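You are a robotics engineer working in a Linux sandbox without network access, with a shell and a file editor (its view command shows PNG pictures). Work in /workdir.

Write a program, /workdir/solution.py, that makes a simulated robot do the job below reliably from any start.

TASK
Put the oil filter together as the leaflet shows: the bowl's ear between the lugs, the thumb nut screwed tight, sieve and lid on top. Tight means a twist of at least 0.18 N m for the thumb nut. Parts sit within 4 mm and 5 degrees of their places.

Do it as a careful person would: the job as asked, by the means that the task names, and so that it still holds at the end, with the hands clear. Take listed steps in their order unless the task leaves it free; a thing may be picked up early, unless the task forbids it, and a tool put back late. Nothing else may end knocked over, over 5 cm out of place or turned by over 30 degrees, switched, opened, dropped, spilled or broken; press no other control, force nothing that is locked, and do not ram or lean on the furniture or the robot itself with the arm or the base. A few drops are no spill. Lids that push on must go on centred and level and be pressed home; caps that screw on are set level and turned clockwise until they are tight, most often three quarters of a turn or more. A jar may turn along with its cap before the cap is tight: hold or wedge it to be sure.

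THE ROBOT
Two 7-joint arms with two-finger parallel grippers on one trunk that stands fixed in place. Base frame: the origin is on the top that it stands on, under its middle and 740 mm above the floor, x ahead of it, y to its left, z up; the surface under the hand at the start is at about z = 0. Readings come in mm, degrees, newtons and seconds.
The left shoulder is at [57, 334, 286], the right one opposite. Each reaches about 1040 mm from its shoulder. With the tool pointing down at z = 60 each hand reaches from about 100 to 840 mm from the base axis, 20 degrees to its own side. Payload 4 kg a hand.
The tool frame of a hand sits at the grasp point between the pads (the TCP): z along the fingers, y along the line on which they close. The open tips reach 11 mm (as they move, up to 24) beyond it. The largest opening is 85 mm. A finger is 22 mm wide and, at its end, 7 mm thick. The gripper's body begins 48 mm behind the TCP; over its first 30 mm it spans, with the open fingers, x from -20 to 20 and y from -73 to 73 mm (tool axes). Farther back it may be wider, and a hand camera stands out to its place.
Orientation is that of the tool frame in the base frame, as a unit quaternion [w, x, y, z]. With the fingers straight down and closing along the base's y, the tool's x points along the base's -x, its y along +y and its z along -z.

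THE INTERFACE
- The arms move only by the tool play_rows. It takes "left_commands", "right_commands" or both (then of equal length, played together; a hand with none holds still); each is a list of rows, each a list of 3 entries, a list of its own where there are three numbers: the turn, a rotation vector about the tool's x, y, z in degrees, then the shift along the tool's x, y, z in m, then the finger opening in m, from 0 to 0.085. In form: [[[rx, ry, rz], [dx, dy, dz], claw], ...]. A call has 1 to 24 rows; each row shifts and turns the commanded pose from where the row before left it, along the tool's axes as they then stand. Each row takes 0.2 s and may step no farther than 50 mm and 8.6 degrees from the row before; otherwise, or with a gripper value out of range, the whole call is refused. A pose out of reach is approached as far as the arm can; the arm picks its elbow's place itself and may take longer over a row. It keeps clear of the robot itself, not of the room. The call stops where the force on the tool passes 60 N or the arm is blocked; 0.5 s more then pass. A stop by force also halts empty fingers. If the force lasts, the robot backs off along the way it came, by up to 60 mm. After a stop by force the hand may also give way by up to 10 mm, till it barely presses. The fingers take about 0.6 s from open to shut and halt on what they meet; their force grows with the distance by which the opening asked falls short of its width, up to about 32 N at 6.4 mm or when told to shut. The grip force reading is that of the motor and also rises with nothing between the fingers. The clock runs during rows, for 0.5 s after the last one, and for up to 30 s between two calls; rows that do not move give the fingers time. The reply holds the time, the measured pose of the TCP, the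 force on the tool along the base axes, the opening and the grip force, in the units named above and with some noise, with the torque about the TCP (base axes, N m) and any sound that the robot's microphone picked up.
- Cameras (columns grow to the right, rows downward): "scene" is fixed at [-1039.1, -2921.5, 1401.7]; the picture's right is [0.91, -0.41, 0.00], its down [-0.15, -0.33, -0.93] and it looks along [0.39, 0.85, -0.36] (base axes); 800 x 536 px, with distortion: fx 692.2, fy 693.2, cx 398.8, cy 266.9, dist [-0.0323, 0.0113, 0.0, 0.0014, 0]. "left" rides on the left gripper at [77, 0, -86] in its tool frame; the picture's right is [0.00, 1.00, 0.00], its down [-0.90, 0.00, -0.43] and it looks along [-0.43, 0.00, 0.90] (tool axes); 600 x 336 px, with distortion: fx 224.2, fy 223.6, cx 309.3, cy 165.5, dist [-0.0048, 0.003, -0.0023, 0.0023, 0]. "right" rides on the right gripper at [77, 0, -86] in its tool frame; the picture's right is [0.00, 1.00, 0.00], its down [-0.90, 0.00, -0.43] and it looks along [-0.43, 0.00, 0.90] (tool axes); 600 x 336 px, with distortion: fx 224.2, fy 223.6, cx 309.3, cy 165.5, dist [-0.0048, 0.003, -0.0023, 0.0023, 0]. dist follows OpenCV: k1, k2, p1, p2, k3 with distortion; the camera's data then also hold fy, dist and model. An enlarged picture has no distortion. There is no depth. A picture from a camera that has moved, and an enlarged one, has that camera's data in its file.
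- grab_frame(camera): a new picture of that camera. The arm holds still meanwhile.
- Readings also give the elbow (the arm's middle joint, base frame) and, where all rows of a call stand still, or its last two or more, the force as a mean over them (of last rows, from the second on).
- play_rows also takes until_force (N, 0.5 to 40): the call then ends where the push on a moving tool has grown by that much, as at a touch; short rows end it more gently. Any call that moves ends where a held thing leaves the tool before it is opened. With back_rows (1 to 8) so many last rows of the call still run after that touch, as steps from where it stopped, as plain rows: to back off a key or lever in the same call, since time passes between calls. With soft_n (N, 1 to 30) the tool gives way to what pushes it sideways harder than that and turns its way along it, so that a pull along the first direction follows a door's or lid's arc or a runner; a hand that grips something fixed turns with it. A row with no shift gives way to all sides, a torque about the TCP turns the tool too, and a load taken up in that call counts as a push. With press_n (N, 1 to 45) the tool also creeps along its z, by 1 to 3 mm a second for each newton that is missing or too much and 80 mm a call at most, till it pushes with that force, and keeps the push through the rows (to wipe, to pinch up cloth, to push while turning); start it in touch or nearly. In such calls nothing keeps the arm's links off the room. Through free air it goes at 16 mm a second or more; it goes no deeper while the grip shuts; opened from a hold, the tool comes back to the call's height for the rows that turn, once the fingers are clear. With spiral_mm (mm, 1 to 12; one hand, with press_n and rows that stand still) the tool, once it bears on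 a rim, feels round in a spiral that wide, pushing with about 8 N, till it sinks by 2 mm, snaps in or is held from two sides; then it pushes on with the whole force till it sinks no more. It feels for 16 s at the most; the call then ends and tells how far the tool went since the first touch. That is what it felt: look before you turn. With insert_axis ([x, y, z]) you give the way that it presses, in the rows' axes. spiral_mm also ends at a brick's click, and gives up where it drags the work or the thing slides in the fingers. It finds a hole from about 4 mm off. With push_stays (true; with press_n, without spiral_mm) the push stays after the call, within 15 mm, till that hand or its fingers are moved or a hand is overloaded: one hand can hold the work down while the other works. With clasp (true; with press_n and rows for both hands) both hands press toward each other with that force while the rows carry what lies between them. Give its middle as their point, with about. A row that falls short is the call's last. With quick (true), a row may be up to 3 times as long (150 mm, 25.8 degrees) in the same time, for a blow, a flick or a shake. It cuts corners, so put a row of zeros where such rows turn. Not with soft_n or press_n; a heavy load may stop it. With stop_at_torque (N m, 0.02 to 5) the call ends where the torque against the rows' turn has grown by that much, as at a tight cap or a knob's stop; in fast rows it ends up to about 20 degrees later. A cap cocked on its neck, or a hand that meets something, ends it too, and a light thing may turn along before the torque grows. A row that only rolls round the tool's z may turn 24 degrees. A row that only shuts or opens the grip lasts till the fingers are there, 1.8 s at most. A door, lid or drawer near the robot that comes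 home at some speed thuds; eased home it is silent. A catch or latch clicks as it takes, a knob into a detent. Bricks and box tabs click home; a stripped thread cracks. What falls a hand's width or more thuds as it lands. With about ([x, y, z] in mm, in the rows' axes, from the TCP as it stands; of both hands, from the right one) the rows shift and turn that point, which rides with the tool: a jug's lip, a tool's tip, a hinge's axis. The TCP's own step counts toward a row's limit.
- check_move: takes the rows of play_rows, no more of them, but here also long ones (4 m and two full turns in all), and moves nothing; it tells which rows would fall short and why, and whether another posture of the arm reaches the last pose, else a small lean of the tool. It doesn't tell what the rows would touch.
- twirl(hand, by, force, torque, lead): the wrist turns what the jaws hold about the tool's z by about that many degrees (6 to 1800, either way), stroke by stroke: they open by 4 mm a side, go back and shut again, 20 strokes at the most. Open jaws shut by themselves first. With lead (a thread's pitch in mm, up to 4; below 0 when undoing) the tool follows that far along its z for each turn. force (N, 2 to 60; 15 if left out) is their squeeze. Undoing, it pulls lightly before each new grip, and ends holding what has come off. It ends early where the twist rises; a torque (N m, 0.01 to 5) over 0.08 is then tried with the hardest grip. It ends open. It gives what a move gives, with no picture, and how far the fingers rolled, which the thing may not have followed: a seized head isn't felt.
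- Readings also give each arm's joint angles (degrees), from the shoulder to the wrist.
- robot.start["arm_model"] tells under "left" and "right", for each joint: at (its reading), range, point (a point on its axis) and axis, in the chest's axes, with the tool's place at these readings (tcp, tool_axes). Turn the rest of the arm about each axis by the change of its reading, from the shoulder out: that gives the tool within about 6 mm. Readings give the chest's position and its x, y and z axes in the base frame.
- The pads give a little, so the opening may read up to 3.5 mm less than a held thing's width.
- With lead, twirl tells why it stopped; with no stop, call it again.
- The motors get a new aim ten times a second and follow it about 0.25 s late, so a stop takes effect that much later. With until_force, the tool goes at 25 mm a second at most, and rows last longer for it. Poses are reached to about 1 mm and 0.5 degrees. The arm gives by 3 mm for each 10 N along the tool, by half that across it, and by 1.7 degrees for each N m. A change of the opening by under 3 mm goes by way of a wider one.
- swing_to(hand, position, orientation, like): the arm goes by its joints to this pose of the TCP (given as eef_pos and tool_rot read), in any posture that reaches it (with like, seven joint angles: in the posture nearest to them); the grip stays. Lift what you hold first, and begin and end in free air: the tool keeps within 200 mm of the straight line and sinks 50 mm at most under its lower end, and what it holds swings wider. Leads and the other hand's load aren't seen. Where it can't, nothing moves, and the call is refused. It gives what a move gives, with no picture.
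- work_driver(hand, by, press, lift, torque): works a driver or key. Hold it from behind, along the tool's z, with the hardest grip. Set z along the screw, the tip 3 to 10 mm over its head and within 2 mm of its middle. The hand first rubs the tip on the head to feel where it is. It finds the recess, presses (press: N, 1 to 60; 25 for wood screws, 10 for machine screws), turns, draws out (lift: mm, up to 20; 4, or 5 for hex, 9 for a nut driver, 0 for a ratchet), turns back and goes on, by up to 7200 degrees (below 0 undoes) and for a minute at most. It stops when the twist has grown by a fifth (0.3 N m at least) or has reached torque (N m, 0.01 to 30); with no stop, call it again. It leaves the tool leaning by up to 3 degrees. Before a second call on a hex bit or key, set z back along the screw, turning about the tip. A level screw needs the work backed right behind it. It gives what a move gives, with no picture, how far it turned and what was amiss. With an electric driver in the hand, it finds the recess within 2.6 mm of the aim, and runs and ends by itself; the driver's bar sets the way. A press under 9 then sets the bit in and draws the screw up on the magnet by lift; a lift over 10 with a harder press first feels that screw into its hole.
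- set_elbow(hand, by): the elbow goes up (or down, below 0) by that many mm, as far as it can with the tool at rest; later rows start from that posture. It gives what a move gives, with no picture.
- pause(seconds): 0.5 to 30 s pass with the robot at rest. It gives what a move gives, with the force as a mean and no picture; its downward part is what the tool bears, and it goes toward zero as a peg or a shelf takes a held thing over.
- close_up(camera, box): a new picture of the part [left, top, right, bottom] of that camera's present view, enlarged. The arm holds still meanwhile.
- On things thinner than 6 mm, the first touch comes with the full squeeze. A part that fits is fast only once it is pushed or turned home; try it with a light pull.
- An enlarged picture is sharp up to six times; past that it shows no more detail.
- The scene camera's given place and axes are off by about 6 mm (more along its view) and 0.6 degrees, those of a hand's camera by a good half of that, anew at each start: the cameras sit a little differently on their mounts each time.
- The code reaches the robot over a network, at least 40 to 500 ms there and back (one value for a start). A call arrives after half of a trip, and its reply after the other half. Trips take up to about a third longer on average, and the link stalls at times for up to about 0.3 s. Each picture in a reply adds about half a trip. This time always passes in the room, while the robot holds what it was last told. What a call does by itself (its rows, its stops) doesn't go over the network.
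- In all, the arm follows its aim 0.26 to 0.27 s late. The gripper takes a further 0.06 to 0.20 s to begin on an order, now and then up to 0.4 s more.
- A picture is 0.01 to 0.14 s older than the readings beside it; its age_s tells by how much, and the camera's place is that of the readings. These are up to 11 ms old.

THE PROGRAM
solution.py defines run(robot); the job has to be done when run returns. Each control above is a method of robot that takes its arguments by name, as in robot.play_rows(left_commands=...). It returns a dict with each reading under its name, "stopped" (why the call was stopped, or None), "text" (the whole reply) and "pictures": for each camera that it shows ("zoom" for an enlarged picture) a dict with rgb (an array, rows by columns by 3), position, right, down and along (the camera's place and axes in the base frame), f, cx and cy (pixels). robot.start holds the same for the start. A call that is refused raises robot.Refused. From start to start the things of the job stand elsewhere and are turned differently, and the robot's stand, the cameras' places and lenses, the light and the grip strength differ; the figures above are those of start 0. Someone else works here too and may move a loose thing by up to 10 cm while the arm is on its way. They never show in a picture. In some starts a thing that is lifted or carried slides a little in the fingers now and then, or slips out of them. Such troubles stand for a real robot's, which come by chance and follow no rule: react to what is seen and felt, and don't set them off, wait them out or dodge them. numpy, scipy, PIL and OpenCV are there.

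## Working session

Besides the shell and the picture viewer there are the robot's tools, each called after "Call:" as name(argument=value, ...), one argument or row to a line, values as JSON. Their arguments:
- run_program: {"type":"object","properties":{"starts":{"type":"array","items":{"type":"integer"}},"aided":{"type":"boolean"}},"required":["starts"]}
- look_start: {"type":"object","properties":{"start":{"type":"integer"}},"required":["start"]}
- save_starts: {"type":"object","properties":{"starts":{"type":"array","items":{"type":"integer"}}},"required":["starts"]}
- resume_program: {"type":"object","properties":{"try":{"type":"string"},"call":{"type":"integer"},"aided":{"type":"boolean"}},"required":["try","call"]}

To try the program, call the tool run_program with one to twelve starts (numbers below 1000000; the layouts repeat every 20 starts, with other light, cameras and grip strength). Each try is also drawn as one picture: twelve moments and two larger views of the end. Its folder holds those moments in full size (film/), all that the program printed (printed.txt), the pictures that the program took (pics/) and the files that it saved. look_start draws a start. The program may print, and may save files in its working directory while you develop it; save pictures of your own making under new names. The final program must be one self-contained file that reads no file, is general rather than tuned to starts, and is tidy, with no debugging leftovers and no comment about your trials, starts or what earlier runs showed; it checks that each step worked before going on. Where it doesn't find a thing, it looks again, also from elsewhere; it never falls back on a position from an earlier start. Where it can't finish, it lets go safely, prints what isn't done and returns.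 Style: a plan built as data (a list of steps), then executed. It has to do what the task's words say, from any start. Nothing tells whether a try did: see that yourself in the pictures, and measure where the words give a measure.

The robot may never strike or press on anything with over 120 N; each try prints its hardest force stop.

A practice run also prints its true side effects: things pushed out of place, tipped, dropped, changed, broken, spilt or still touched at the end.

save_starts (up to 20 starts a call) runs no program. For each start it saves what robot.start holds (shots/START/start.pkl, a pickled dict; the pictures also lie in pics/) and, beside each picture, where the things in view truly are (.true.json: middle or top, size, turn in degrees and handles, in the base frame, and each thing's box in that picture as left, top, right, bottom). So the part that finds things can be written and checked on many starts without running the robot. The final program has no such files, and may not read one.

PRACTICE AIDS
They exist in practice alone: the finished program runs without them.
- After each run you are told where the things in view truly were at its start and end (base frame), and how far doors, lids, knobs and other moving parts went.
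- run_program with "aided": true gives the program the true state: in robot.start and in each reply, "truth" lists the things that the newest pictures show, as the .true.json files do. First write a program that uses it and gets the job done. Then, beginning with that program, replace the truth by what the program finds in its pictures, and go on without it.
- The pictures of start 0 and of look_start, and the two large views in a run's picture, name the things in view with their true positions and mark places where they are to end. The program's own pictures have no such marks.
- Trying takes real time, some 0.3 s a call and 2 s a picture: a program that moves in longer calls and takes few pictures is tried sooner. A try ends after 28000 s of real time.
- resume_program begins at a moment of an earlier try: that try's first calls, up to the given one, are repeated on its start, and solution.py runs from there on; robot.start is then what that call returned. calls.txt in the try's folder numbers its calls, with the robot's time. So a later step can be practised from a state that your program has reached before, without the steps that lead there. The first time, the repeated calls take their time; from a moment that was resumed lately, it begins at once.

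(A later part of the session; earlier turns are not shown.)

```bash
cd /workdir && cat src/c_view.py
```

```text
# -------------------------------------------------------------------- vision

CAMERA_ON_TOOL = Pose([77, 0, -86], turn([0, -25.5, 0]) @ turn([0, 0, 90]))


def tip_reach(opening):
    """How far the fingertips stand beyond the TCP at this opening."""
    return float(np.interp(opening, [0, 20, 30, 42, 55, 70, 85], [24.2, 24.2, 23.6, 22.3, 20.0, 16.2, 10.9]))


def box_corners(xs, ys, zs):
    return np.array([(x, y, z) for x in xs for y in ys for z in zs], float)


def finger_boxes(opening):
    """Both fingers' pads, backs and knuckles, as bounds along the tool's axes."""
    tip, half = tip_reach(opening), opening / 2
    return [((-x, x), (side * half, side * (half + thickness)), (tip - start, tip - end))
            for side in (-1, 1) for x, thickness, start, end in ((11, 7.5, 0, 39), (8, 14.5, 5, 42), (15, 34, 41, 56))]


class View:
    """A hand camera's picture. `mount` (shift and turn) corrects the camera's given pose."""

    def __init__(self, picture, mount, opening):
        self.rgb = np.ascontiguousarray(picture["rgb"], np.uint8)
        self.lab = cv2.cvtColor(self.rgb.astype(np.float32) / 255, cv2.COLOR_RGB2Lab)
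        self.smooth = cv2.GaussianBlur(self.lab, (0, 0), 0.7)
        self.sharp = edge_directions(self.smooth, 0.8)
        self.focal = np.array([picture["f"], picture.get("fy", picture["f"])], float)
        self.centre = np.array([picture["cx"], picture["cy"]], float)
        self.dist = np.array(picture.get("dist", np.zeros(5)), float)
        axes = np.array([picture[name] for name in ("right", "down", "along")], float).T
        self.given = Pose(picture["position"], Rotation.from_matrix(axes).as_matrix())
        self.tool = self.given @ CAMERA_ON_TOOL.inverse()
        self.remount(mount)
        self.free = np.zeros(self.rgb.shape[:2], np.uint8)
        self.free[3:-3, 3:-3] = 1
        self.hide_fingers(opening)
        self.typical = np.median(self.lab[self.free > 0], axis=0)

    def remount(self, mount):
        self.camera = self.given @ Pose(mount[:3], turn(mount[3:]))

    def project(self, points):
        local = self.camera.local(points)
        depth = np.maximum(local[..., 2], 1.0)
        x, y = np.clip(local[..., 0] / depth, -4, 4), np.clip(local[..., 1] / depth, -4, 4)
        if self.dist.any():
            k1, k2, p1, p2, k3 = self.dist
            r2 = np.minimum(x * x + y * y, 4.0)
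            gain = 1 + r2 * (k1 + r2 * (k2 + r2 * k3))
            x, y = (x * gain + 2 * p1 * x * y + p2 * (r2 + 2 * x * x),
                    y * gain + 2 * p2 * x * y + p1 * (r2 + 2 * y * y))
        return np.stack([x, y], -1) * self.focal + self.centre

    def scale(self, point):
        """Pixels for each mm at this point."""
        return self.focal[0] / max(self.camera.local(point)[2], 20.0)

    @staticmethod
    def read(image, pixels):
        pixels = np.asarray(pixels, np.float32)
        count = pixels.size // 2
        grid = np.resize(pixels, (count // 1024 + 1, min(count, 1024), 2))
        values = cv2.remap(image, grid, None, cv2.INTER_LINEAR).reshape((-1,) + image.shape[2:])
        return values[:count].reshape(pixels.shape[:-1] + image.shape[2:])

    def sees(self, pixels):
        return self.read(self.free, pixels) > 0

    def hide(self, points):
        """Mask what lies behind the convex body with these corners."""
        cv2.fillConvexPoly(self.free, cv2.convexHull(np.round(self.project(points)).astype(np.int32)), 0)
        self.layers = {}

    def hide_part(self, part, pose):
        self.hide(pose.place(np.vstack([ring(part.radius + 1, z)[:, :3] for z in (0, part.height)])))

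    def hide_horns(self, part, pose):
        for x, radius, top in part.horns:
            self.hide(pose.place(box_corners((x - radius, x + radius), (-radius, radius), (max(top - 75, 0), top))))

    def hide_edges(self, part, pose):
        """Mask the rings of a part, and leave what lies between them."""
        for edge in part.edges[:3] if part.small else part.edges:
            line = np.round(self.project(pose.place(edge[:, :3]))).astype(np.int32)
            cv2.polylines(self.free, [line], True, 0, int(2 * self.scale(pose.at)) + 2)
        self.layers = {}

    def hide_fingers(self, opening):
        for box in finger_boxes(opening):
            self.hide(self.tool.place(box_corners(*[(min(span) - 1.5, max(span) + 1.5) for span in box])))
        for side in (-1, 1):
            knuckle = box_corners((-20, 20), side * (opening / 2 + np.array([1, 36])), [tip_reach(opening) - 46])
            self.hide(self.tool.place(np.vstack([knuckle, box_corners((-20, 20), (side * 5, side * 75), [-75])])))
        self.hide(self.tool.place(box_corners((-21, 21), (-24, 24), (-47, -75))))

    def directions(self, blur):
        """Edge strength (0 to 1) times the cosine and sine of twice the edge's direction."""
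        if blur not in self.layers:
            self.layers[blur] = cv2.GaussianBlur(self.sharp * self.free[..., None], (0, 0), blur)
        return self.layers[blur]


def edge_directions(lab, faint):
    """Only sharp edges count, so shadows and highlights mostly drop out."""
    gx = cv2.Scharr(lab, cv2.CV_32F, 1, 0) / 32
    gy = cv2.Scharr(lab, cv2.CV_32F, 0, 1) / 32
    power = (gx * gx + gy * gy).sum(2) + 1e-6
    slope = np.sqrt(power)
    ridge = np.maximum(slope - cv2.morphologyEx(slope, cv2.MORPH_OPEN, np.ones((5, 5), np.uint8)), 0) ** 2
    strength = ridge / (cv2.dilate(ridge, np.ones((3, 3), np.uint8)) + faint ** 2)
    return np.dstack([(gx * gx - gy * gy).sum(2), (2 * gx * gy).sum(2)]) * (strength / power)[..., None]


def unhidden(view, edges, pose):
    """Which edge samples the part itself leaves in sight."""
    eye = pose.local(view.camera.at)
    points, side, radius, z = edges[:, :3], edges[:, 6], edges[:, 7], edges[:, 8]
    share = (z - points[:, 2]) / np.maximum(eye[2] - points[:, 2], 1.0)
    crossing = points[:, :2] + share[:, None] * (eye[:2] - points[:, :2])
    return side * (np.linalg.norm(crossing, axis=1) - radius) >= 0


def spread_out(points, at, axes):
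    """The points as each of many poses places them."""
    return at[:, None] + points @ axes.transpose(0, 2, 1)


def edge_scores(view, edges, at, axes, blur):
    """How well each of many poses lays the edges on the picture's edges."""
    points = spread_out(edges[:, :3], at, axes)
    pixels = view.project(points)
    along = view.project(points + edges[:, 3:6] @ axes.transpose(0, 2, 1)) - pixels
    dx, dy = along[..., 0], along[..., 1]
    found = view.read(view.directions(blur), pixels)
    return ((found[..., 0] * (dy * dy - dx * dx) - found[..., 1] * 2 * dx * dy) / (dx * dx + dy * dy + 1e-9)).mean(1)


def trace(view, edges, pose, reach):
    """The picture's nearest edge, within `reach` pixels, for each sample in sight."""
    pixels = view.project(pose.place(edges[:, :3]))
    along = view.project(pose.place(edges[:, :3] + edges[:, 3:6])) - pixels
    along /= np.linalg.norm(along, axis=1)[:, None] + 1e-9
    normal = along[:, ::-1] * [-1, 1]
    steps = np.arange(-reach - 0.75, reach + 0.76, 0.25)
    line = pixels[:, None] + steps[None, :, None] * normal[:, None]
    profile = sum(view.read(view.smooth, line + k * along[:, None]) for k in (-1.5, 0, 1.5)) / 3
    slope = np.linalg.norm(profile[:, 4:] - profile[:, :-4], axis=2)
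    offsets = steps[3:-3]
    peak = (slope[:, 1:-1] >= slope[:, :-2]) & (slope[:, 1:-1] > slope[:, 2:])
    best = np.argmax(peak * np.sqrt(slope[:, 1:-1]) * (1 - 0.6 * (offsets / (reach + 0.1)) ** 2), 1)
    row = np.arange(len(edges))
    before, top, after = slope[row, best], slope[row, best + 1], slope[row, best + 2]
    offset = offsets[best] + 0.125 * np.clip((after - before) / np.maximum(2 * top - before - after, 1e-6), -1, 1)
    in_sight = view.sees(pixels) & unhidden(view, edges, pose)
    return pixels + offset[:, None] * normal, normal, in_sight, in_sight & peak[row, best] & (top > 1.0)


@dataclass
class Fit:
    pose: Pose
    support: float  # share of the edges in sight that the picture confirms
    seen: float     # share of the edges in sight


def descend(misses, start, tolerance, rounds=4):
    """Robust least squares, tied weakly to zero. `misses` takes a stack of parameter vectors."""
    best, probes = start, np.vstack([np.zeros(len(start)), 1e-3 * np.eye(len(start))])
    for _ in range(rounds):
        values = misses(best + probes)
        slopes = (values[1:] - values[0]) / 1e-3
        weighted = slopes / (tolerance ** 2 + values[0] ** 2)
        best = best - np.linalg.solve(weighted @ slopes.T + 0.5 * np.eye(len(best)), weighted @ values[0] + 0.5 * best)
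    return best


def fit_edges(view, edges, guess, spread, frame=np.eye(3)):
    """Fit a part's pose. `spread` holds the doubt in the guess: three shifts and three turns in `frame`."""
    spread = np.array(spread, float)
    free = spread > 0
    pivot = guess.place([0, 0, edges[:, 2].max()])
    scale = view.scale(pivot)

    def posed(changes):
        full = np.zeros((len(changes), 6))
        full[:, free] = changes * spread[free]
        spins = Rotation.from_rotvec(full[:, 3:] @ frame.T, degrees=True).as_matrix()
        return pivot + full[:, :3] @ frame.T + spins @ (guess.at - pivot), spins @ guess.axes

    def pose_of(change):
        at, axes = posed(change[None])
        return Pose(at[0], axes[0])

    def settle(change):
        """Pull the edges onto the traced ones."""
        for reach in (1.5, 1.0, 0.7, 0.6):
            found, normal, in_sight, hit = trace(view, edges, pose_of(change), max(reach * scale, 1.5))

            def misses(changes):
                return ((view.project(spread_out(edges[hit, :3], *posed(changes))) - found[hit]) * normal[hit]).sum(2)

            change = descend(misses, change, max(0.15 * scale, 0.3))
        close = np.exp(-(misses(change[None])[0] / max(0.35 * scale, 0.7)) ** 4).sum()
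        seen = in_sight.sum()
        return close - 0.5 * change @ change, Fit(pose_of(change), close / max(seen, 1), seen / len(facing_us))

    facing_us = edges[unhidden(view, edges, guess)]
    sparse = facing_us[::1 + len(facing_us) // 160]
    if len(sparse) < 8:
        return Fit(guess, 0.0, 0.0)
    # Several islands of a random search narrow down on the best poses, on ever sharper edges.
    random = np.random.default_rng(0)
    islands = random.normal(size=(5, 1000, free.sum())) * np.linspace(0.6, 1.4, 5)[:, None, None]
    for blur in (1.5, 1.2, 1.0, 0.8, 0.6, 0.5, 0.4, 0.3):
        changes = islands.reshape(-1, free.sum())
        scores = edge_scores(view, sparse, *posed(changes), max(round(blur * scale * 2) / 2, 0.5))
        order = np.argsort(-(scores * (1 - 0.01 * (changes ** 2).sum(1))).reshape(5, -1), axis=1)
        best = np.take_along_axis(islands, order[:, :16, None], axis=1)
        first, second, third = (best[:, random.integers(16, size=200)] for _ in range(3))
        islands = np.hstack([best, first + 0.6 * (second - third) + random.normal(size=first.shape) * 0.04])
    return max((settle(change) for change in best[:, 0]), key=lambda result: result[0])[1]


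def fit_part(view, part, guess, spread, frame=np.eye(3)):
    """`spread` holds three shifts and two tilts."""
    return fit_edges(view, np.vstack(part.edges), guess, [*spread, part.period / 2], frame)


def fit_spin(view, part, pose, support, within=180.0):
    """The pose, turned about its axis till the ear or handle lies on the picture's; None with less support."""
    spins = np.arange(-within, within, 0.2)
    poses = [pose.spun(spin) for spin in spins]
    scores = edge_scores(view, part.marker, np.array([p.at for p in poses]), np.array([p.axes for p in poses]),
                         max(round(view.scale(pose.at) * 0.8) / 2, 0.5))
    best = poses[int(np.argmax(scores))]
    fit = fit_edges(view, part.marker, best, [0, 0, 0, 0, 0, 0.3], best.axes)
    return fit.pose if fit.support > support and fit.seen > 0.5 else None


def fit_any_way(views, part, middles):
    """The pose of a part that lies any way up with its middle near one of these points, or None."""
    def scores(at, axes, blur, step):
        joint_score, middle = 1.0, at.mean(0)
        for view in views:
            edges = drum_edges(part, (view.camera.at - middle) @ axes[0], step)
            pixels = max(round(blur * view.scale(middles[len(middles) // 2]) * 2) / 2, 0.5)
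            found = np.maximum(edge_scores(view, edges, at, axes, pixels) * (pixels + 0.5), 0)
            joint_score *= (found + 0.03) * np.sqrt(len(edges) * step / part.radius)
        return joint_score ** (1 / len(views))

    guesses, fits, random = [], [], np.random.default_rng(0)
    for tilt in np.arange(7.5, 180 if part in (PLATE, NUT) else 90, 15):
        for heading in np.linspace(0, 360, int(24 * np.sin(np.radians(tilt))) + 1, endpoint=False):
            axes = turn(tilt * level(heading))
            found = scores(middles, axes[None], 2 * part.bulk, part.radius / 2.5)
            guesses.append((found.max(), Pose(middles[np.argmax(found)], axes)))
    for _, pose in sorted(guesses, key=lambda guess: -guess[0])[:16]:
        for blur in [*[4.0, 3.2, 2.5] * (not part.small), 2.0, 1.5, 1.2, 1.0, 0.8, 0.6, 0.5, 0.4, 0.3, 0.3]:
            steps = random.normal(size=(150, 6)) * blur * [0.7, 0.7, 1.2, *[60 / part.radius] * 3]
            steps[0] = 0
            at, axes = pose.at + steps[:, :3], Rotation.from_rotvec(steps[:, 3:], degrees=True).as_matrix() @ pose.axes
            found = scores(at, axes, blur, 2.5 * part.bulk)
            pose = Pose(at[np.argmax(found)], axes[np.argmax(found)])
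        fits.append((found.max(), pose))
    score, pose = max(fits, key=lambda fit: fit[0])
    pose = pose @ Pose(-part.height / 2 * UP)
    return pose if score > 0.6 * part.bulk and part.ground(pose) > -6 else None


def fit_mount(sightings, rim):
    """The camera's mount that best explains one ring, seen in several (view, pose) pairs, and the worst view's miss."""
    doubt = np.array([4, 4, 4, 0.5, 0.5, 0.5, 10, 10, 10, 3, 3, 0.003])
    middle = np.mean([pose.at for _, pose in sightings], 0)
    traces = [(view, *trace(view, rim, pose, 2.0)) for view, pose in sightings]

    def misses_by_view(change):
        mount, shift, tilt, growth = np.split(change * doubt, [6, 9, 11])
        points = Pose(middle + shift, turn([*tilt, 0])).place(rim[:, :3] * (1 + growth))
        for view, found, normal, _, hit in traces:
            view.remount(mount)
            yield ((view.project(points) - found) * normal).sum(1)[hit]

    change = np.zeros(len(doubt))
    for tolerance in (3.0, 1.0, 0.4):
        change = descend(lambda changes: np.array([np.concatenate(list(misses_by_view(c))) for c in changes]),
                         change, tolerance, rounds=6)
    return (change * doubt)[:6], max(np.median(np.abs(miss)) for miss in misses_by_view(change))


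def painted_as(view, part, patches):
    """Which of many patches, each a ring of points, show the part's paint."""
    pixels = view.project(patches)
    lab, free = view.read(view.smooth, pixels), view.sees(pixels)
    share = free / np.maximum(free.sum(1, keepdims=True), 1)
    light, red = (lab[..., 0] * share).sum(1), (lab[..., 1] * share).sum(1)
    grain = (np.abs(lab[..., 0] - np.roll(lab[..., 0], 1, 1)) * share * np.roll(free, 1, 1)).sum(1) / (light + 1)
    looks = (light / view.typical[0], red - view.typical[1], grain)
    return (free.mean(1) > 0.45) & np.all([(low <= look) & (look <= high)
                                          for look, (low, high) in zip(looks, astuple(part.paint))], axis=0)


def patch(radius, z):
    return ring(radius, z, count=14)[:, :3]


def table_grid(step, z):
    return np.mgrid[30:760:step, -560:800:step, :1].reshape(3, -1).T + z * UP


def likely_places(view, part, z=4.0):
    """Upright poses that the part may have in this picture, with their scores, the best first."""
    step = 2.0 if part is NUT else 3.0
    edges = np.vstack([edge[::len(edge) // count] for edge, count in zip(part.edges, (28, 8))])
    blur = max(round(2 * 0.7 * step * view.focal[0] / (view.camera.at[2] - part.height)) / 2, 1.0)
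    grid = table_grid(step, z)
    grid = grid[view.sees(view.project(grid + part.face[1] * UP))]
    places, scores = [], []
    for at in np.array_split(grid, len(grid) // 8000 + 1):
        at = at[painted_as(view, part, at[:, None] + patch(*part.face))] if len(at) else at
        if len(at):
            places.append(at)
            scores.append(edge_scores(view, edges, at, np.eye(3)[None], blur) * (blur + 0.5))
    found = []
    if places:
        places, scores = np.vstack(places), np.concatenate(scores)
        while len(found) < 3 and scores.max() > 0:
            best = np.argmax(scores)
            found.append((Pose(places[best]), scores[best]))
            scores = np.where(np.linalg.norm(places - places[best], axis=1) < part.radius, 0, scores)
    return found


def likely_heap(view, part, near):
    """Where a part that has fallen over may have its middle: on its paint, amid edges of all directions; or None."""
    size = part.radius * view.scale(near)
    blur = round(0.6 * size)
    mixed = (cv2.GaussianBlur(np.linalg.norm(view.sharp, axis=2) * view.free, (0, 0), blur)
             - np.linalg.norm(view.directions(blur), axis=2))
    grid = table_grid(4.0, 0.75 * part.radius)
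    grid = grid[np.linalg.norm(grid[:, :2] - near[:2], axis=1) < 300]
    scores = (size * view.read(mixed, view.project(grid))
              * painted_as(view, part, grid[:, None] + patch(0.4 * part.radius, 0)))
    return grid[np.argmax(scores)] if scores.max() > (1.0 if part.small else 2.2) else None


def fit_leaflet(view):
    """The leaflet's pose, or None."""
    def best_of(at, spins, edges, blur):
        axes = Rotation.from_rotvec(np.outer(spins, UP), degrees=True).as_matrix()
        scores = edge_scores(view, edges, at, axes, blur)
        return Pose(at[np.argmax(scores)], axes[np.argmax(scores)]), scores.max()

    grid = table_grid(8.0, 0.0)
    grid = grid[(grid[:, 0] > 300) & (np.abs(grid[:, 1] - 150) < 350)]
    steps = np.random.default_rng(0).normal(size=(1000, 4)) * [4, 4, 0, 2]
    fits = []
    for spin in range(-12, 13, 6):
        rough = best_of(grid, np.full(len(grid), spin), LEAFLET_EDGES[::3], 2.5)[0]
        fits.append(best_of(rough.at + steps[:, :3], spin + steps[:, 3], LEAFLET_EDGES, 1.0))
    pose, score = max(fits, key=lambda fit: fit[1])
    return pose if score > 0.15 else None


def edge_density(view, points):
    pixels = view.project(points)
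    return np.where(view.sees(pixels), np.linalg.norm(view.read(view.sharp, pixels), axis=1), 0.03).mean()


def clutter(view, part, grasp):
    """How much of the ground on which the fingers come down and close shows edges."""
    half = part.grip.width / 2
    zone = np.mgrid[-12:12.1:1, half + 3:half + 16:1, :1].reshape(3, -1).T
    return edge_density(view, grasp.place(np.vstack([zone, -zone]) + (tip_reach(part.grip.width) + part.grip.z) * UP))


def shows_face(view, part, pose):
    """Whether the picture shows a small part's face at this pose, rather than the part below it."""
    face = np.vstack([ring(share * part.radius, part.face[1], count=60)[:, :3] for share in np.linspace(0.4, 0.85, 14)])
    return part.busy[0] <= edge_density(view, pose.place(face)) <= part.busy[1]
```

```bash
cd /workdir && cat src/d_arm.py src/e_room.py
```

```text
# ---------------------------------------------------------------------- arms

UPPER_ARM, FOREARM, HAND = 420.9, 314.3, 309.5
NEAREST, FARTHEST = 252.0, 728.0  # from the shoulder to the wrist
WIDEST_ROLL = 158.0
SHOULDERS = {"left": np.array([60.0, 330.0, 286.0]), "right": np.array([60.0, -330.0, 286.0])}
HAND_BOXES = (((-20, 20), (-73, 73), (-48, -78)), ((-40, 40), (-42, 42), (-78, -310)),
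              ((40, 100), (-24, 24), (-76, -118)), ((-56, -30), (-25, 25), (-75, -120)),
              ((0, 82), (-45, 45), (-132, -178)))
STILL = (np.zeros(3), np.zeros(3))
SHORT = "it fell short"


class Hitch(Exception):
    """A step went wrong and is to be tried again."""


def hand_points(opening):
    """Points that fill the hand, in the tool frame."""
    return np.vstack([box_corners(*[np.linspace(a, b, int(abs(b - a) / step) + 2) for a, b in box])
                      for boxes, step in ((finger_boxes(opening), 12), (HAND_BOXES, 28)) for box in boxes])


def facing(point, distance, heading, lean, aside=0.0, up=0.0):
    """The tool pose from which the camera sees the point, at these angles off its axis."""
    axes = hanging(heading, lean)
    sight = distance * unit([np.tan(np.radians(aside)), -np.tan(np.radians(up)), 1])
    return Pose(point - axes @ CAMERA_ON_TOOL.place(sight), axes)


class Arm:
    """One arm with its gripper and camera."""

    def __init__(self, robot, side, readings, room):
        self.robot, self.side, self.readings, self.room = robot, side, readings, room
        self.sign = 1 if side == "left" else -1
        self.shoulder = SHOULDERS[side]
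        self.lens = robot.start["pictures"][side]
        self.rest = Pose([230, 600 * self.sign, 380], hanging(60 * self.sign))
        self.mount = np.zeros(6)  # of the camera, see View
        self.bias = np.zeros(3)   # of the position reading, which is less exact than the camera's
        self.opening = 85.0
        self.load = None          # the part in the fingers
        self.hold = None          # its pose in the tool frame
        self.span = 0.0           # its width between the fingers
        self.balked_at = []       # poses that it failed to reach

    def reading(self, name):
        return np.array(self.readings[f"{self.side}_{name}"], float)

    @property
    def pose(self):
        return Pose(self.reading("eef_pos") + self.bias,
                    Rotation.from_quat(np.roll(self.reading("tool_rot"), -1)).as_matrix())

    @property
    def width(self):
        return float(self.reading("width"))

    def call(self, name, **arguments):
        try:
            reply = getattr(self.robot, name)(**arguments)
        except self.robot.Refused as refusal:
            raise Hitch(f"{name} was refused: {refusal}") from None
        self.readings.update(reply)
        return reply

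    def outline(self):
        """Points of the hand and its load, in the tool frame."""
        points = [hand_points(self.width)]
        if self.load:
            rings = [(radius, z) for radius, *ends in self.load.drums for z in ends] + [(self.load.radius / 2, 0)]
            points += [self.hold.place(ring(radius, z, count=24)[:, :3]) for radius, z in rings]
            points += [self.hold.place([[x + radius, 0, top - 5]]) for x, radius, top in self.load.horns]
        return np.vstack(points)

    def outward(self, point):
        return bearing(point - self.shoulder)

    def roll(self, pose):
        """The camera's heading, counted from the direction in which the arm reaches out."""
        upright = align(pose.axis, -UP) @ pose.axes
        return wrap(bearing(upright[:, 0]) - self.outward(pose.at))

    def elbow(self, wrist):
        """The elbow's highest place for this place of the wrist."""
        span, out = np.linalg.norm(wrist - self.shoulder), unit(wrist - self.shoulder)
        along = np.clip((UPPER_ARM ** 2 - FOREARM ** 2 + span ** 2) / (2 * span), 0, UPPER_ARM)
        return self.shoulder + along * out + np.sqrt(UPPER_ARM ** 2 - along ** 2) * unit(UP - out[2] * out)

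    def strain(self, pose):
        """0 for an easy pose, more near the joints' stops, infinite beyond them."""
        wrist = pose.place([0, 0, -HAND])
        span = np.linalg.norm(wrist - self.shoulder)
        if not NEAREST < span < FARTHEST or gap(wrist, self.shoulder) < 90:
            return np.inf
        if gap(wrist, self.shoulder * [1, -1, 1]) < 150:  # the other arm stands there
            return np.inf
        forearm = unit(wrist - self.elbow(wrist))
        hinge = cross(forearm, pose.axis)
        bend = angle_between(forearm, pose.axis)
        twist = angle_between(hinge, cross(UP, wrist - self.shoulder))
        roll = max(angle_between(hinge, -pose.axes[:, 1]), abs(self.roll(pose)))
        if not 6 < bend < 112 or twist > 100 or roll > WIDEST_ROLL:
            return np.inf
        return (max(290 - span, span - 700, 0) / 20 + max(20 - bend, bend - 100, 0) / 10
                + max(twist - 30, 0) / 40 + max(roll - 120, 0) / 40
                + sum(2 + 2 * (angle_between(pose.axes[:, 0], other.axes[:, 0]) < 40)
                      for other in self.balked_at if np.linalg.norm(pose.at - other.at) < 110))

    def course(self, goal, low):
        """Poses on the way to the goal, round the robot's posts; the wrist never rolls through its stop.

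        With `low` the hand turns first and rises last, if the arm allows, so that a load is never high for long.
        """
        start = self.pose
        last_joint = -self.sign * self.reading("joint angles")[6]
        first_roll, last_roll = last_joint + wrap(self.roll(start) - last_joint), self.roll(goal)
        first_lean, last_lean = (turn_vector(align(-UP, pose.axis)) for pose in (start, goal))
        turning = (abs(last_roll - first_roll + wrap(self.outward(goal.at) - self.outward(start.at)))
                   + np.linalg.norm(last_lean - first_lean))
        moves = int(gap(start.at, goal.at) / 28) + 1
        rows, poses = max(moves, int(turning / 7.5) + 1), []
        for row in range(rows + 1):
            turned, moved = row / rows, max(1 - (rows - row) / moves, 0) if low else row / rows
            at = start.at + moved * (goal.at - start.at)
            if low and row < rows:
                at[2] = min(at[2], start.at[2])
            for post, berth in ((np.zeros(3), 230.0), *((shoulder, 270.0) for shoulder in SHOULDERS.values())):
                berth = min(berth, gap(start.at, post) + 600 * moved, gap(goal.at, post) + 600 * (1 - moved))
                at[0] = max(at[0], post[0] + np.sqrt(max(berth ** 2 - (at[1] - post[1]) ** 2, 0)))
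            poses.append(Pose(at, turn(first_lean + turned * (last_lean - first_lean))
                              @ hanging(self.outward(at) + first_roll + turned * (last_roll - first_roll))))
        return self.course(goal, low=False) if low and max(map(self.strain, poses)) == np.inf else poses

    def play(self, rows, **options):
        """Play (turn, shift) rows; returns why the call was stopped, or None."""
        commands = [[np.asarray(spin, float).tolist(), (np.asarray(shift) / 1000).tolist(), self.opening / 1000]
                    for spin, shift in rows]
        stopped = self.call("play_rows", **{f"{self.side}_commands": commands}, **options)["stopped"]
        if self.load and self.width < 0.5 * self.span:
            lost, self.load = self.load, None
            self.room.note_fall(lost, self.pose @ self.hold)
            raise Hitch(f"the {lost.name} has left the fingers")
        return stopped

    def follow(self, goals, step=35.0, **options):
        """Go straight from pose to pose; returns why the hand stopped short, or None."""
        poses = [self.pose]
        for goal in goals:
            start = poses[-1]
            change = start.inverse() @ goal
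            spin = turn_vector(change.axes)
            count = int(max(np.linalg.norm(change.at) / step, np.linalg.norm(spin) / 8.4)) + 1
            poses += [start @ Pose(share * change.at, turn(share * spin)) for share in np.arange(1, count + 1) / count]
        for first in range(0, len(poses) - 1, 24):
            stretch = poses[first:first + 25]
            changes = [a.inverse() @ b for a, b in zip(stretch, stretch[1:])]
            stopped = self.play([(turn_vector(change.axes), change.at) for change in changes], **options)
            miss = stretch[-1].inverse() @ self.pose
            if stopped or np.linalg.norm(miss.at) > 8 or np.linalg.norm(turn_vector(miss.axes)) > 3:
                if not stopped and not options and np.linalg.norm(self.reading("wrist_force")) > 10:
                    self.play([(-turn_vector(change.axes), change.inverse().at) for change in changes[::-1]])
                    return "it met something and went back"
                return stopped or SHORT
        return None

    def move(self, *goals, step=35.0):
        stopped = self.follow(goals, step)
        if stopped == SHORT and np.linalg.norm(self.pose.at - goals[-1].at) < 20:  # a push had left the arm bent
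            stopped = self.follow(goals[-1:], step)
        if stopped:
            self.balked_at.append(goals[-1])
            raise Hitch(f"the {self.side} hand was held up: {stopped}")

    def feel(self, goal, step=2.0, force=5.0):
        """Go gently to the goal or to the first touch; returns whether something was touched."""
        return bool(self.follow([goal], step, until_force=force))

    def grip(self, opening):
        if opening != self.opening:
            self.opening = float(opening)
            self.play([STILL])

    def release(self, opening):
        self.load = None
        self.grip(opening)

    def lift_elbow(self):
        if np.linalg.norm(self.reading("elbow") - self.elbow(self.pose.place([0, 0, -HAND]))) > 90:
            self.call("set_elbow", hand=self.side, by=300)

    @property
    def wound_up(self):
        """Whether the joints that turn the links about themselves have drifted toward their stops."""
        return np.any(np.abs(self.reading("joint angles")[[0, 2, 4]]) > [110, 90, 90])

    def unwind(self):
        """Take the plainest posture for the pose at rest."""
        easy = [-self.sign * self.outward(self.rest.at), 1, 0, 94, 0, 87, -self.sign * self.roll(self.rest)]
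        self.call("swing_to", hand=self.side, position=self.rest.at.tolist(), like=np.round(easy, 1).tolist(),
                  orientation=np.roll(Rotation.from_matrix(self.rest.axes).as_quat(), 1).tolist())

    def look(self, point=None, radius=0.0):
        """A picture, enlarged to show this radius round a point if one is given."""
        if point is None:
            picture = self.call("grab_frame", camera=self.side)["pictures"][self.side]
        else:
            lens = self.lens
            size = np.array(lens["rgb"].shape[1::-1], float)
            local = (self.pose @ CAMERA_ON_TOOL).local(point)
            depth = max(local[2], 20.0)
            span = 2 * lens["f"] * radius * np.linalg.norm(local) / depth ** 2
            half = size / 2 * np.clip(span / size[1], 1 / 5, 1)
            middle = np.clip([lens["cx"], lens["cy"]] + lens["f"] * local[:2] / depth, half, size - half)
            box = np.round(np.r_[middle - half, middle + half]).astype(int).tolist()
            picture = self.call("close_up", camera=self.side, box=box)["pictures"]["zoom"]
        view = View(picture, self.mount, self.width)
        self.bias = view.tool.at - self.reading("eef_pos")
        return view


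# ---------------------------------------------------------------------- room

# The robot's own posts and the bracket on its mast: x, y, inner radius, outer radius, top.
POSTS = ((60, 330, SOLID, 55, 420), (60, -330, SOLID, 55, 420), (0, 0, SOLID, 47, 420), (35, 0, SOLID, 36, 110))
BACK_WALL, LEFT_WALL = 212.0, 600.0  # counted from the middle of the leaflet's foot


def tube_distance(points, tubes):
    """How far a body with these points keeps from upright tubes: outside each, inside it or over it."""
    x, y, inner, outer, top = np.array(tubes, float).T
    radial, above = np.hypot(points[:, :1] - x, points[:, 1:2] - y), points[:, 2:] - top
    return np.maximum(np.maximum(radial - outer, above).min(0), np.maximum(inner - radial, above).min(0)).min()


def round_posts(poses, outline):
    """The course, bent forward where the outline would pass close to the posts."""
    first, last = (tube_distance(pose.place(outline), POSTS) for pose in (poses[0], poses[-1]))
    bent = []
    for index, pose in enumerate(poses):
        berth = min(30, first + 6 * index, last + 6 * (len(poses) - 1 - index))
        while tube_distance(pose.place(outline), POSTS) < berth:
            pose = pose.shifted([5, 0, 0])
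        bent.append(pose)
    return bent


class Room:
    """What is known to stand where."""

    def __init__(self):
        self.places = {}    # part: pose
        self.homes = {}     # part: where it was first found
        self.pile = [POT]   # what is put together so far
        self.leaflet = None

    def put(self, part, pose):
        """Note a part's pose. The pile moves as one."""
        if part in self.pile and part in self.places:
            before = self.places[part]
            spin = pose.spin - before.spin if part.marker is not None else 0
            for other in self.pile:
                self.places[other] = self.places[other].shifted((pose.at - before.at) * [1, 1, 0]).spun(spin)
        self.places[part] = pose
        self.homes.setdefault(part, pose)

    def add_to_pile(self, part):
        self.pile.append(part)
        if not part.small:
            for other in self.pile:
                self.places[other] = Pose([*self.places[part].at[:2], self.places[other].at[2]], self.places[other].axes)

    def note_fall(self, part, pose):
        """A part that left the fingers at this pose is taken to lie straight below."""
        top = max(self.places[other].at[2] + other.height for other in self.pile)
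        on_pile = not part.small and gap(pose.at, self.places[POT].at) < 90
        self.places[part] = Pose([*pose.at[:2], top - (56 if part is BOWL else 8) if on_pile else 4.0],
                                 turn([0, 0, pose.spin]))

    def aloft(self, part):
        """Whether a big part was last known to be on the pile."""
        return not part.small and part in self.places and self.places[part].at[2] > 35

    def columns(self, skip=(), leeway=0.0):
        """All parts as upright tubes (x, y, inner radius, outer radius, top); the pile gets more room by `leeway`."""
        rows = []
        for part, pose in self.places.items():
            if part not in skip:
                rise = part.radius * np.sin(np.radians(pose.tilt))
                for inner, outer, top in part.tubes or [(SOLID, part.radius, part.height)]:
                    span = (SOLID, outer + leeway) if leeway and part in self.pile else (inner, outer)
                    rows.append((*part.middle(pose)[:2], *span, pose.at[2] + rise + top))
                rows += [(*pose.place([x, 0, 0])[:2], SOLID, radius, pose.at[2] + top) for x, radius, top in part.horns]
        return rows

    def distance(self, points, columns, walls=True):
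        """How far the points keep from these columns, from the leaflet and from the walls."""
        nearest = tube_distance(points, columns) if columns else np.inf
        if self.leaflet is None:
            return min(nearest, points[:, 2].min() - LEAFLET_HEIGHT)
        x, y, z = self.leaflet.local(points).T
        outside = np.max([np.abs(y) - LEAFLET_HALF_WIDTH, -x, x - LEAFLET_DEPTH, z - LEAFLET_HEIGHT,
                          (z - LEAFLET_SLOPE * x) / 2], axis=0)
        return min(nearest, outside.min(), min(BACK_WALL - x.max(), LEFT_WALL - y.max()) if walls else np.inf)

    def crowding(self, points, skip=(), ample=15.0):
        """0 with ample room round the points, more with less, infinite where they would touch."""
        distance = self.distance(points, self.columns(skip) + list(POSTS))
        return np.interp(distance / ample, [0, 0.3, 0.6, 1], [7, 1.5, 0.5, 0]) if distance > 1 else np.inf

    def headway(self, points, load):
        """By how much the points must be raised to pass over everything. A load is kept low."""
        columns = self.columns([load], leeway=25.0 if load else 100.0)
        lift = max((60 if load else 130) - points[:, 2].min(), 0)
        while self.distance(points + UP * lift, columns, walls=False) < 20:
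            lift += 8
        return lift

    def mask(self, view, skip=()):
        """Hide the leaflet and the known parts in a picture."""
        if self.leaflet is not None:
            width = (-LEAFLET_HALF_WIDTH - 2, LEAFLET_HALF_WIDTH + 2)
            view.hide(self.leaflet.place(np.vstack([
                box_corners([0], width, [0]), box_corners([LEAFLET_HEIGHT / LEAFLET_SLOPE], width, [LEAFLET_HEIGHT])])))
        for part, pose in self.places.items():
            if part not in skip:
                view.hide_part(part, pose)
                view.hide_horns(part, pose)
```

```bash
cd /workdir && sed -n 1,350p src/f_job.py
```

```text
# ----------------------------------------------------------------------- job

@dataclass(frozen=True)
class Joint:
    """How a part goes onto its base."""
    part: Part
    base: Part
    seat: float          # its height over the base's underside, once in place
    entry: float         # its height over the seat when it first meets its guide
    spiral: float = 0.0  # how far it may feel round for its guide
    press: float = 0.0   # the force with which it is pressed home


# Where to look from: hand, place on the table, distance and lean.
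STATIONS = (("right", (430, -130), 450, 25), ("right", (190, -130), 480, 0),
            ("left", (430, 380), 450, 25), ("left", (190, 380), 480, 0),
            ("right", (330, 100), 420, 25), ("right", (560, -250), 400, 25), ("right", (300, -330), 400, 10),
            ("left", (160, 100), 420, 10), ("left", (520, 560), 420, 25), ("left", (320, 600), 420, 15))
# Views of the lid from which a camera's mount is found: roll, lean, distance, and angles aside and up.
MOUNT_VIEWS = ((-120, 0, 280, 0, 15), (-45, 0, 310, -30, 20), (0, -15, 310, 0, 15), (0, 20, 270, 0, 0),
               (45, 0, 310, 30, 20), (120, 0, 280, 0, 15))
# Where the middle of a fallen part may be: in the bowl, round its place on the pile, and round a guess.
IN_BOWL = np.array([point for point in np.mgrid[-54:55:4.5, -54:55:4.5, 35:91:5].reshape(3, -1).T
                    if np.hypot(*point[:2]) < max(46, point[2] - 30)])
ON_PILE = np.mgrid[-40:41:5, -40:41:5, -10:36:5].reshape(3, -1).T
NEARBY = np.mgrid[-21:22:3.5, -21:22:3.5, -15:21:5].reshape(3, -1).T
GOOD_SUPPORT = 0.55
APPROACH_SLACK, RELEASE_SLACK = 12.0, 8.0  # by how much the fingers open beyond a part's width
THREADED = 12.0                            # how far a part is to be on its guide before it is let go
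TWIST_AIM, TWIST_LEAST = 0.30, 0.24        # N m as read; tight is 0.18, the rest allows for the noise


def upright(part, hold):
    """A hold with the part's own turn left out, unless that turn matters."""
    if part.marker is not None:
        return hold
    return Pose(hold.at, align(-UP, hold.axis) @ hanging(0))


class Job:
    def __init__(self, robot):
        readings = dict(robot.start)
        self.room = Room()
        self.arms = {side: Arm(robot, side, readings, self.room) for side in SHOULDERS}
        self.arm = self.arms["right"]  # the one at work; the other one rests
        self.failed_grasps = []
        self.disturbed = set()         # parts that the fingers have been at, and that may lie any way up

    # ------------------------------------------------------------- moving

    def travel(self, goal, arm=None):
        """Go to a pose, over whatever lies on the way."""
        arm = arm or self.arm
        arm.lift_elbow()
        outline = arm.outline()
        poses = round_posts(arm.course(goal, low=bool(arm.load)), outline)
        heights = np.array([pose.at[2] + self.room.headway(pose.place(outline), arm.load) for pose in poses])
        heights = np.minimum(np.maximum.accumulate(heights), np.maximum.accumulate(heights[::-1])[::-1])
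        heights = np.max([heights, np.r_[heights[1:], 0], np.r_[0, heights[:-1]]], axis=0)
        arm.move(*[pose.raised(height - pose.at[2]) for pose, height in zip(poses, heights)], goal)

    def rest(self, arm):
        if np.linalg.norm(arm.pose.at - arm.rest.at) > 30:
            self.travel(arm.rest, arm)
        if arm.wound_up:
            arm.unwind()

    def use(self, arm):
        for other in self.arms.values():
            if other is not arm or other.wound_up:
                self.rest(other)
        self.arm = arm

    def cost(self, arm, pose, outline, skip=(), ample=15.0):
        strain = arm.strain(pose)
        return strain + self.room.crowding(pose.place(outline), skip, ample) if strain < np.inf else strain

    def cheapest(self, arm, options, outline, skip=(), ample=15.0):
        """The best of (pose, cost) options once strain and crowding are added; (None, inf) if none will do."""
        best = (None, np.inf)
        for pose, cost in sorted(options, key=lambda option: option[1]):
            if cost < best[1]:
                best = min(best, (pose, cost + self.cost(arm, pose, outline, skip, ample)), key=lambda plan: plan[1])
        return best

    def vantage(self, arm, point, distance, roll=None, lean=15, aside=0, up=10):
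        """The best pose from which to see a point, near the roll and lean asked for, and its cost."""
        roll = arm.roll(arm.pose) if roll is None else roll
        options = [(facing(point, distance + farther, arm.outward(point) + turned, leant, aside, up),
                    abs(turned - roll) / 90 + abs(leant - lean) / 20 + farther / 40)
                   for turned in range(-150, 151, 15) for leant in {lean, -15, 0, 15, 25} for farther in (0, 60)]
        return self.cheapest(arm, options, hand_points(85), ample=50)

    def face(self, point, distance, **wishes):
        """Bring a camera to see the point: the working arm's, unless the other one does it far better."""
        plans = [(*self.vantage(arm, point, distance, **wishes), arm) for arm in self.arms.values()]
        pose, _, arm = min(plans, key=lambda plan: plan[1] + 3 * (plan[2] is not self.arm))
        if pose is None:
            raise Hitch("no camera can be brought to look there")
        self.use(arm)
        arm.grip(85)
        self.travel(pose)

    # ------------------------------------------------------------- seeing

    def view_of(self, part, pose, margin=25.0):
        return self.arm.look(pose.place([0, 0, part.height]), part.radius + margin + 25 * (part.marker is not None))

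    def locate(self, view, part, guess, doubt, expected=True):
        """The pose of a standing part, if the picture shows it near the guess; else None.

        Its paint has to agree too, unless the part is expected there and its edges are beyond doubt.
        """
        tilt = 2.0 if part in self.room.pile else 9.0 if part.small or part in self.disturbed else 4.0
        fit = fit_part(view, part, guess, [doubt, doubt, min(doubt, 6), tilt, tilt])
        if fit.support < GOOD_SUPPORT - 0.1 * (part is POT) or fit.seen < 0.35:
            return None
        if not (expected and fit.support > 0.65 or painted_as(view, part, fit.pose.place([patch(*part.face)]))[0]):
            return None
        if fit.pose.tilt < (3.5 if part.small else 2.5):
            fit = fit_part(view, part, fit.pose.levelled(part.height), [0.5, 0.5, 1, 0, 0])
        return fit.pose

    def examine(self, part, middles):
        """The pose of a part that may lie any way up near one of these points, or None."""
        point, views = middles.mean(0), []
        for roll in (-120, -40, 40, 120):
            self.face(point, 200 + part.radius, roll=roll, lean=0)
            view = self.arm.look(point, max(part.radius, 28) + 36)
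            if gap(point, self.room.places[POT].at) < 50 + part.radius and point[2] > 60:
                for other in self.room.pile:
                    view.hide_edges(other, self.room.places[other])
            else:
                self.room.mask(view, skip=[part, LID])
            if view.sees(view.project(middles)).mean() > 0.6:
                views.append(view)
            if len(views) == 3:
                break
        return fit_any_way(views, part, middles) if len(views) > 1 else None

    def candidates(self, view, part):
        """Take a closer look at each place where the picture may show the part; yields its pose there, or None."""
        last, disturbed = self.room.places.get(part, Pose([0, 0, 0])), part in self.disturbed
        heights = {4.0} if part not in self.room.pile[1:] else set()
        heights |= {last.at[2]} if self.room.aloft(part) else set()
        guesses = [guess for height in heights for guess in likely_places(view, part, height)]
        for guess, score in sorted(guesses, key=lambda guess: -guess[1])[:3]:
            if score > 0.25 and not (disturbed and part.small):
                yield self.locate(self.view_of(part, guess), part, guess.spun(last.spin), 6, expected=False)
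            elif score > 0.2 and disturbed and part.small:  # seen from above, it may look the same upside down
                yield self.examine(part, part.middle(guess) + NEARBY)
        heap = likely_heap(view, part, last.at) if disturbed else None
        if heap is not None:
            yield self.examine(part, heap + NEARBY * [part.bulk, part.bulk, 1])

    def spot(self, parts):
        """Look for the parts from where the hand is; returns those that are still missing."""
        view, missing = self.arm.look(), []
        self.room.leaflet = self.room.leaflet or fit_leaflet(view)
        self.room.mask(view, skip=[*parts, *(self.room.pile if any(map(self.room.aloft, parts)) else ()),
                                   *([LID] if self.disturbed else ())])
        for part in parts:
            pose = next(filter(None, self.candidates(view, part)), None)
            if pose:
                self.room.put(part, pose)
                view.hide_part(part, pose)
            else:
                missing.append(part)
        return missing

    def search_near(self, parts):
        """Look for the parts round their last places; returns those that are still missing."""
        for part, roll in product([part for part in parts if part in self.room.places], (-60, 60)):
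            if part in parts:
                self.face(self.room.places[part].at, 380, roll=roll)
                parts = self.spot(parts)
        return parts

    def search_table(self, parts):
        for side, place, distance, lean in STATIONS:
            if not parts and self.room.leaflet:
                break
            self.use(self.arms[side])
            self.arm.grip(85)
            self.travel(facing(np.r_[place, 0.0], distance, 0, lean))
            parts = self.spot(parts)
        if parts or not self.room.leaflet:
            raise Hitch("can't find the " + ", ".join([part.name for part in parts] or ["leaflet"]))

    def search(self, parts):
        self.search_table(self.search_near(parts))

    def study(self, part, distance=210, **wishes):
        """Look at a part from close by and note its pose; returns the picture."""
        for _ in range(3):
            guess = self.room.places[part]
            self.face(guess.place([0, 0, part.height]), distance + part.radius, **wishes)
            view = self.view_of(part, guess, margin=35)
            pose = self.locate(view, part, guess, 6)
            if pose and part.marker is not None and part not in self.room.pile[1:]:
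                pose = fit_spin(view, part, pose, support=0.4)
            if pose:
                self.room.put(part, pose)
                return view
            self.search([part])
        raise Hitch(f"can't make out the {part.name}")

    def calibrate(self, side):
        """Find how a hand's camera sits on its mount, from several views of the lid."""
        arm, sightings = self.arms[side], []
        self.use(arm)
        guess = self.room.places[LID]
        for roll, lean, distance, aside, up in MOUNT_VIEWS:
            pose = self.vantage(arm, guess.raised(10).at, distance, roll, lean, aside, up)[0]
            if pose:
                self.travel(pose)
                view = arm.look(guess.raised(10).at, 80)
                fit = fit_part(view, LID, guess, [8, 8, 8, 2, 2])
                if fit.support > 0.7 and fit.seen > 0.6:
                    sightings.append((view, fit.pose))
        mount, miss = fit_mount(sightings, LID.edges[0]) if len(sightings) >= 5 else (None, np.inf)
        if miss > 1.2:
            self.search([LID])
            raise Hitch("the views of the lid don't agree")
        arm.mount = mount
        self.room.put(LID, self.locate(sightings[-1][0], LID, guess, 6) or guess)

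    # ------------------------------------------------------------ picking

    def seat(self, joint, height=0.0):
        """The pose of a part at this height over its seat."""
        return self.room.places[joint.base].raised(joint.seat + height)

    def best_spin(self, arm, joint, hold, roll=None):
        """The part's turn on its base that suits the hand best, and its cost."""
        part = joint.part
        outline, best = hand_points(part.grip.width + RELEASE_SLACK), (0, np.inf)
        for spin in [0] if part.marker is not None else range(0, 360, 15):
            low, high = (self.seat(joint, height).spun(spin) @ hold.inverse()
                         for height in (max(joint.entry - THREADED, 0), joint.entry + 70))
            cost = 0 if roll is None else abs(arm.roll(low) - roll) / 150
            if cost < best[1]:
                cost += self.cost(arm, low, outline, [part], ample=6) + self.cost(arm, high, outline, [part], ample=40)
                best = (spin, cost) if cost < best[1] else best
        return best

    def grasps(self, part, grip, slant):
        """The ways of taking a part as it lies, each with a cost for what is unhandy in it."""
        pose = self.room.places[part]
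        outline, ground = hand_points(grip.width + APPROACH_SLACK), part.ground(pose)
        for heading, lean in product(range(0, 360, 15), sorted(range(slant, -slant - 1, -10), key=abs)):
            axes = align(UP, pose.axis) @ hanging(heading + bearing(pose.axis) * (pose.tilt > 15), lean)
            for side in (-1, 1) if grip.radius else (0,):
                tips = pose.place([0, 0, grip.z + 9 * abs(np.sin(np.radians(lean)))]) + side * grip.radius * axes[:, 1]
                grasp = Pose(tips - tip_reach(grip.width) * axes[:, 2], axes)
                cost = abs(lean) / 15 + (180 - grasp.tilt) / 10 + 30 * abs(axes[2, 1])  # closing uphill topples it
                if part.marker is not None and pose.tilt < 15:
                    ear = grasp.local(pose.place([85, 0, 0]))
                    cost += np.hypot(ear[0] - 65, ear[1]) / 50
                if grasp.place(outline)[:, 2].min() > ground:
                    yield grasp, cost + 2 * self.failures(part, grasp)

    def failures(self, part, grasp):
        """How often a grasp like this one has failed."""
        return sum(failed is part and angle_between(grasp.axes[:, 0], other.axes[:, 0]) < 40
                   for failed, other in self.failed_grasps)

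    def plan_grasp(self, joint, view=None):
        """The arm and the grasp that are best for taking the part and for setting it in place."""
        part, pose = joint.part, self.room.places[joint.part]
        outline, placing = hand_points(part.grip.width + APPROACH_SLACK), {}
        options, best = sorted(self.grasps(part, part.grip, 30), key=lambda option: option[1]), (None, None, np.inf)
        for arm in sorted(self.arms.values(), key=lambda arm: gap(arm.shoulder, pose.at)):
            for grasp, cost in options:
                cost += (0.3 + 1.5 * bool(view)) * (arm is not self.arm) + gap(arm.shoulder, pose.at) / 500
                if cost < best[2]:
                    cost += abs(arm.roll(grasp)) / 300 + self.cost(arm, grasp, outline, [part])
                if cost < best[2]:
                    cost += arm.strain(grasp.raised(90))
                    cost += 40 * clutter(view, part, grasp) if view and part.grip.z < 8 else 0
                if cost < best[2]:
                    hold = upright(part, grasp.inverse() @ pose)
                    key = (arm, *np.round(hold.at), *np.round(hold.axes[0], 2))
                    if key not in placing:
                        placing[key] = self.best_spin(arm, joint, hold)[1]
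                    best = min(best, (arm, grasp, cost + placing[key]), key=lambda plan: plan[2])
        if best[0] is None:
            raise Hitch(f"no hand can get at the {part.name}")
        return best[:2]

    def check_hold(self):
        """Find how the part sits in the fingers."""
        arm, part = self.arm, self.arm.load
        view = self.view_of(part, arm.pose @ arm.hold, margin=12)
        guess = view.tool @ arm.hold
        frame = align(-view.tool.axis, guess.axis) @ view.tool.axes
        for doubt in (1, 3):
            fit = fit_part(view, part, guess, [2 * doubt, 0.7 * doubt, 2 * doubt, 1.5, 3 * doubt], frame)
            if fit.support > GOOD_SUPPORT:
                break
        if fit.support < 0.4:
            raise Hitch(f"the {part.name} doesn't sit right in the fingers")
        turned = part.marker is not None and fit_spin(view, part, fit.pose, support=0.45, within=12)
        arm.hold = upright(part, view.tool.inverse() @ (turned or fit.pose))

    def hover(self, joint):
        """Bring a hand over the part and look once more; returns the grasp."""
        part = joint.part
        self.use(min(self.arms.values(), key=lambda arm: gap(arm.shoulder, self.room.places[part].at)
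                     + 100 * (arm is not self.arm)))
        view = self.study(part)
        view.hide_part(part, self.room.places[part])
        for _ in range(3):
            arm, grasp = self.plan_grasp(joint, view)
            before = self.room.places[part]
            self.use(arm)
            arm.grip(85)
            self.travel(grasp.raised(part.height - part.grip.z + 45))
            pose = self.locate(self.view_of(part, before), part, before, 2)
            if pose is None or gap(pose.at, before.at) > 6:
                self.failed_grasps.append((part, grasp))
                raise Hitch(f"the {part.name} is no longer where it was")
            self.room.put(part, pose)
            if angle_between(pose.axis, before.axis) < 6:
                break
        return Pose(pose.at, align(before.axis, pose.axis)) @ grasp.shifted(-before.at)

    def take(self, part, grasp, width):
        """Come down on the part with the fingers ajar, close them on this width and lift it a little."""
        arm = self.arm
        self.disturbed.add(part)
        self.failed_grasps.append((part, grasp))
        if arm.feel(grasp):
            if np.linalg.norm(arm.pose.at - grasp.at) > 4.5:
                raise Hitch(f"the fingers met something beside the {part.name}")
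            arm.move(arm.pose.raised(2.5 + tip_reach(width) - tip_reach(arm.opening)))
        arm.grip(0)
        if not -min(4, width / 2) < arm.width - width < 4:
            raise Hitch(f"the fingers missed the {part.name}")
        self.failed_grasps.pop()
        arm.load, arm.hold, arm.span = part, arm.pose.inverse() @ self.room.places[part], width
        arm.move(arm.pose.raised(20), step=10)

    def pick(self, joint):
        grasp, part = self.hover(joint), joint.part
        self.arm.grip(part.grip.width + APPROACH_SLACK)
        self.arm.move(grasp.raised(part.height - part.grip.z + 10))
        self.take(part, grasp, part.grip.width)
        self.check_hold()
```

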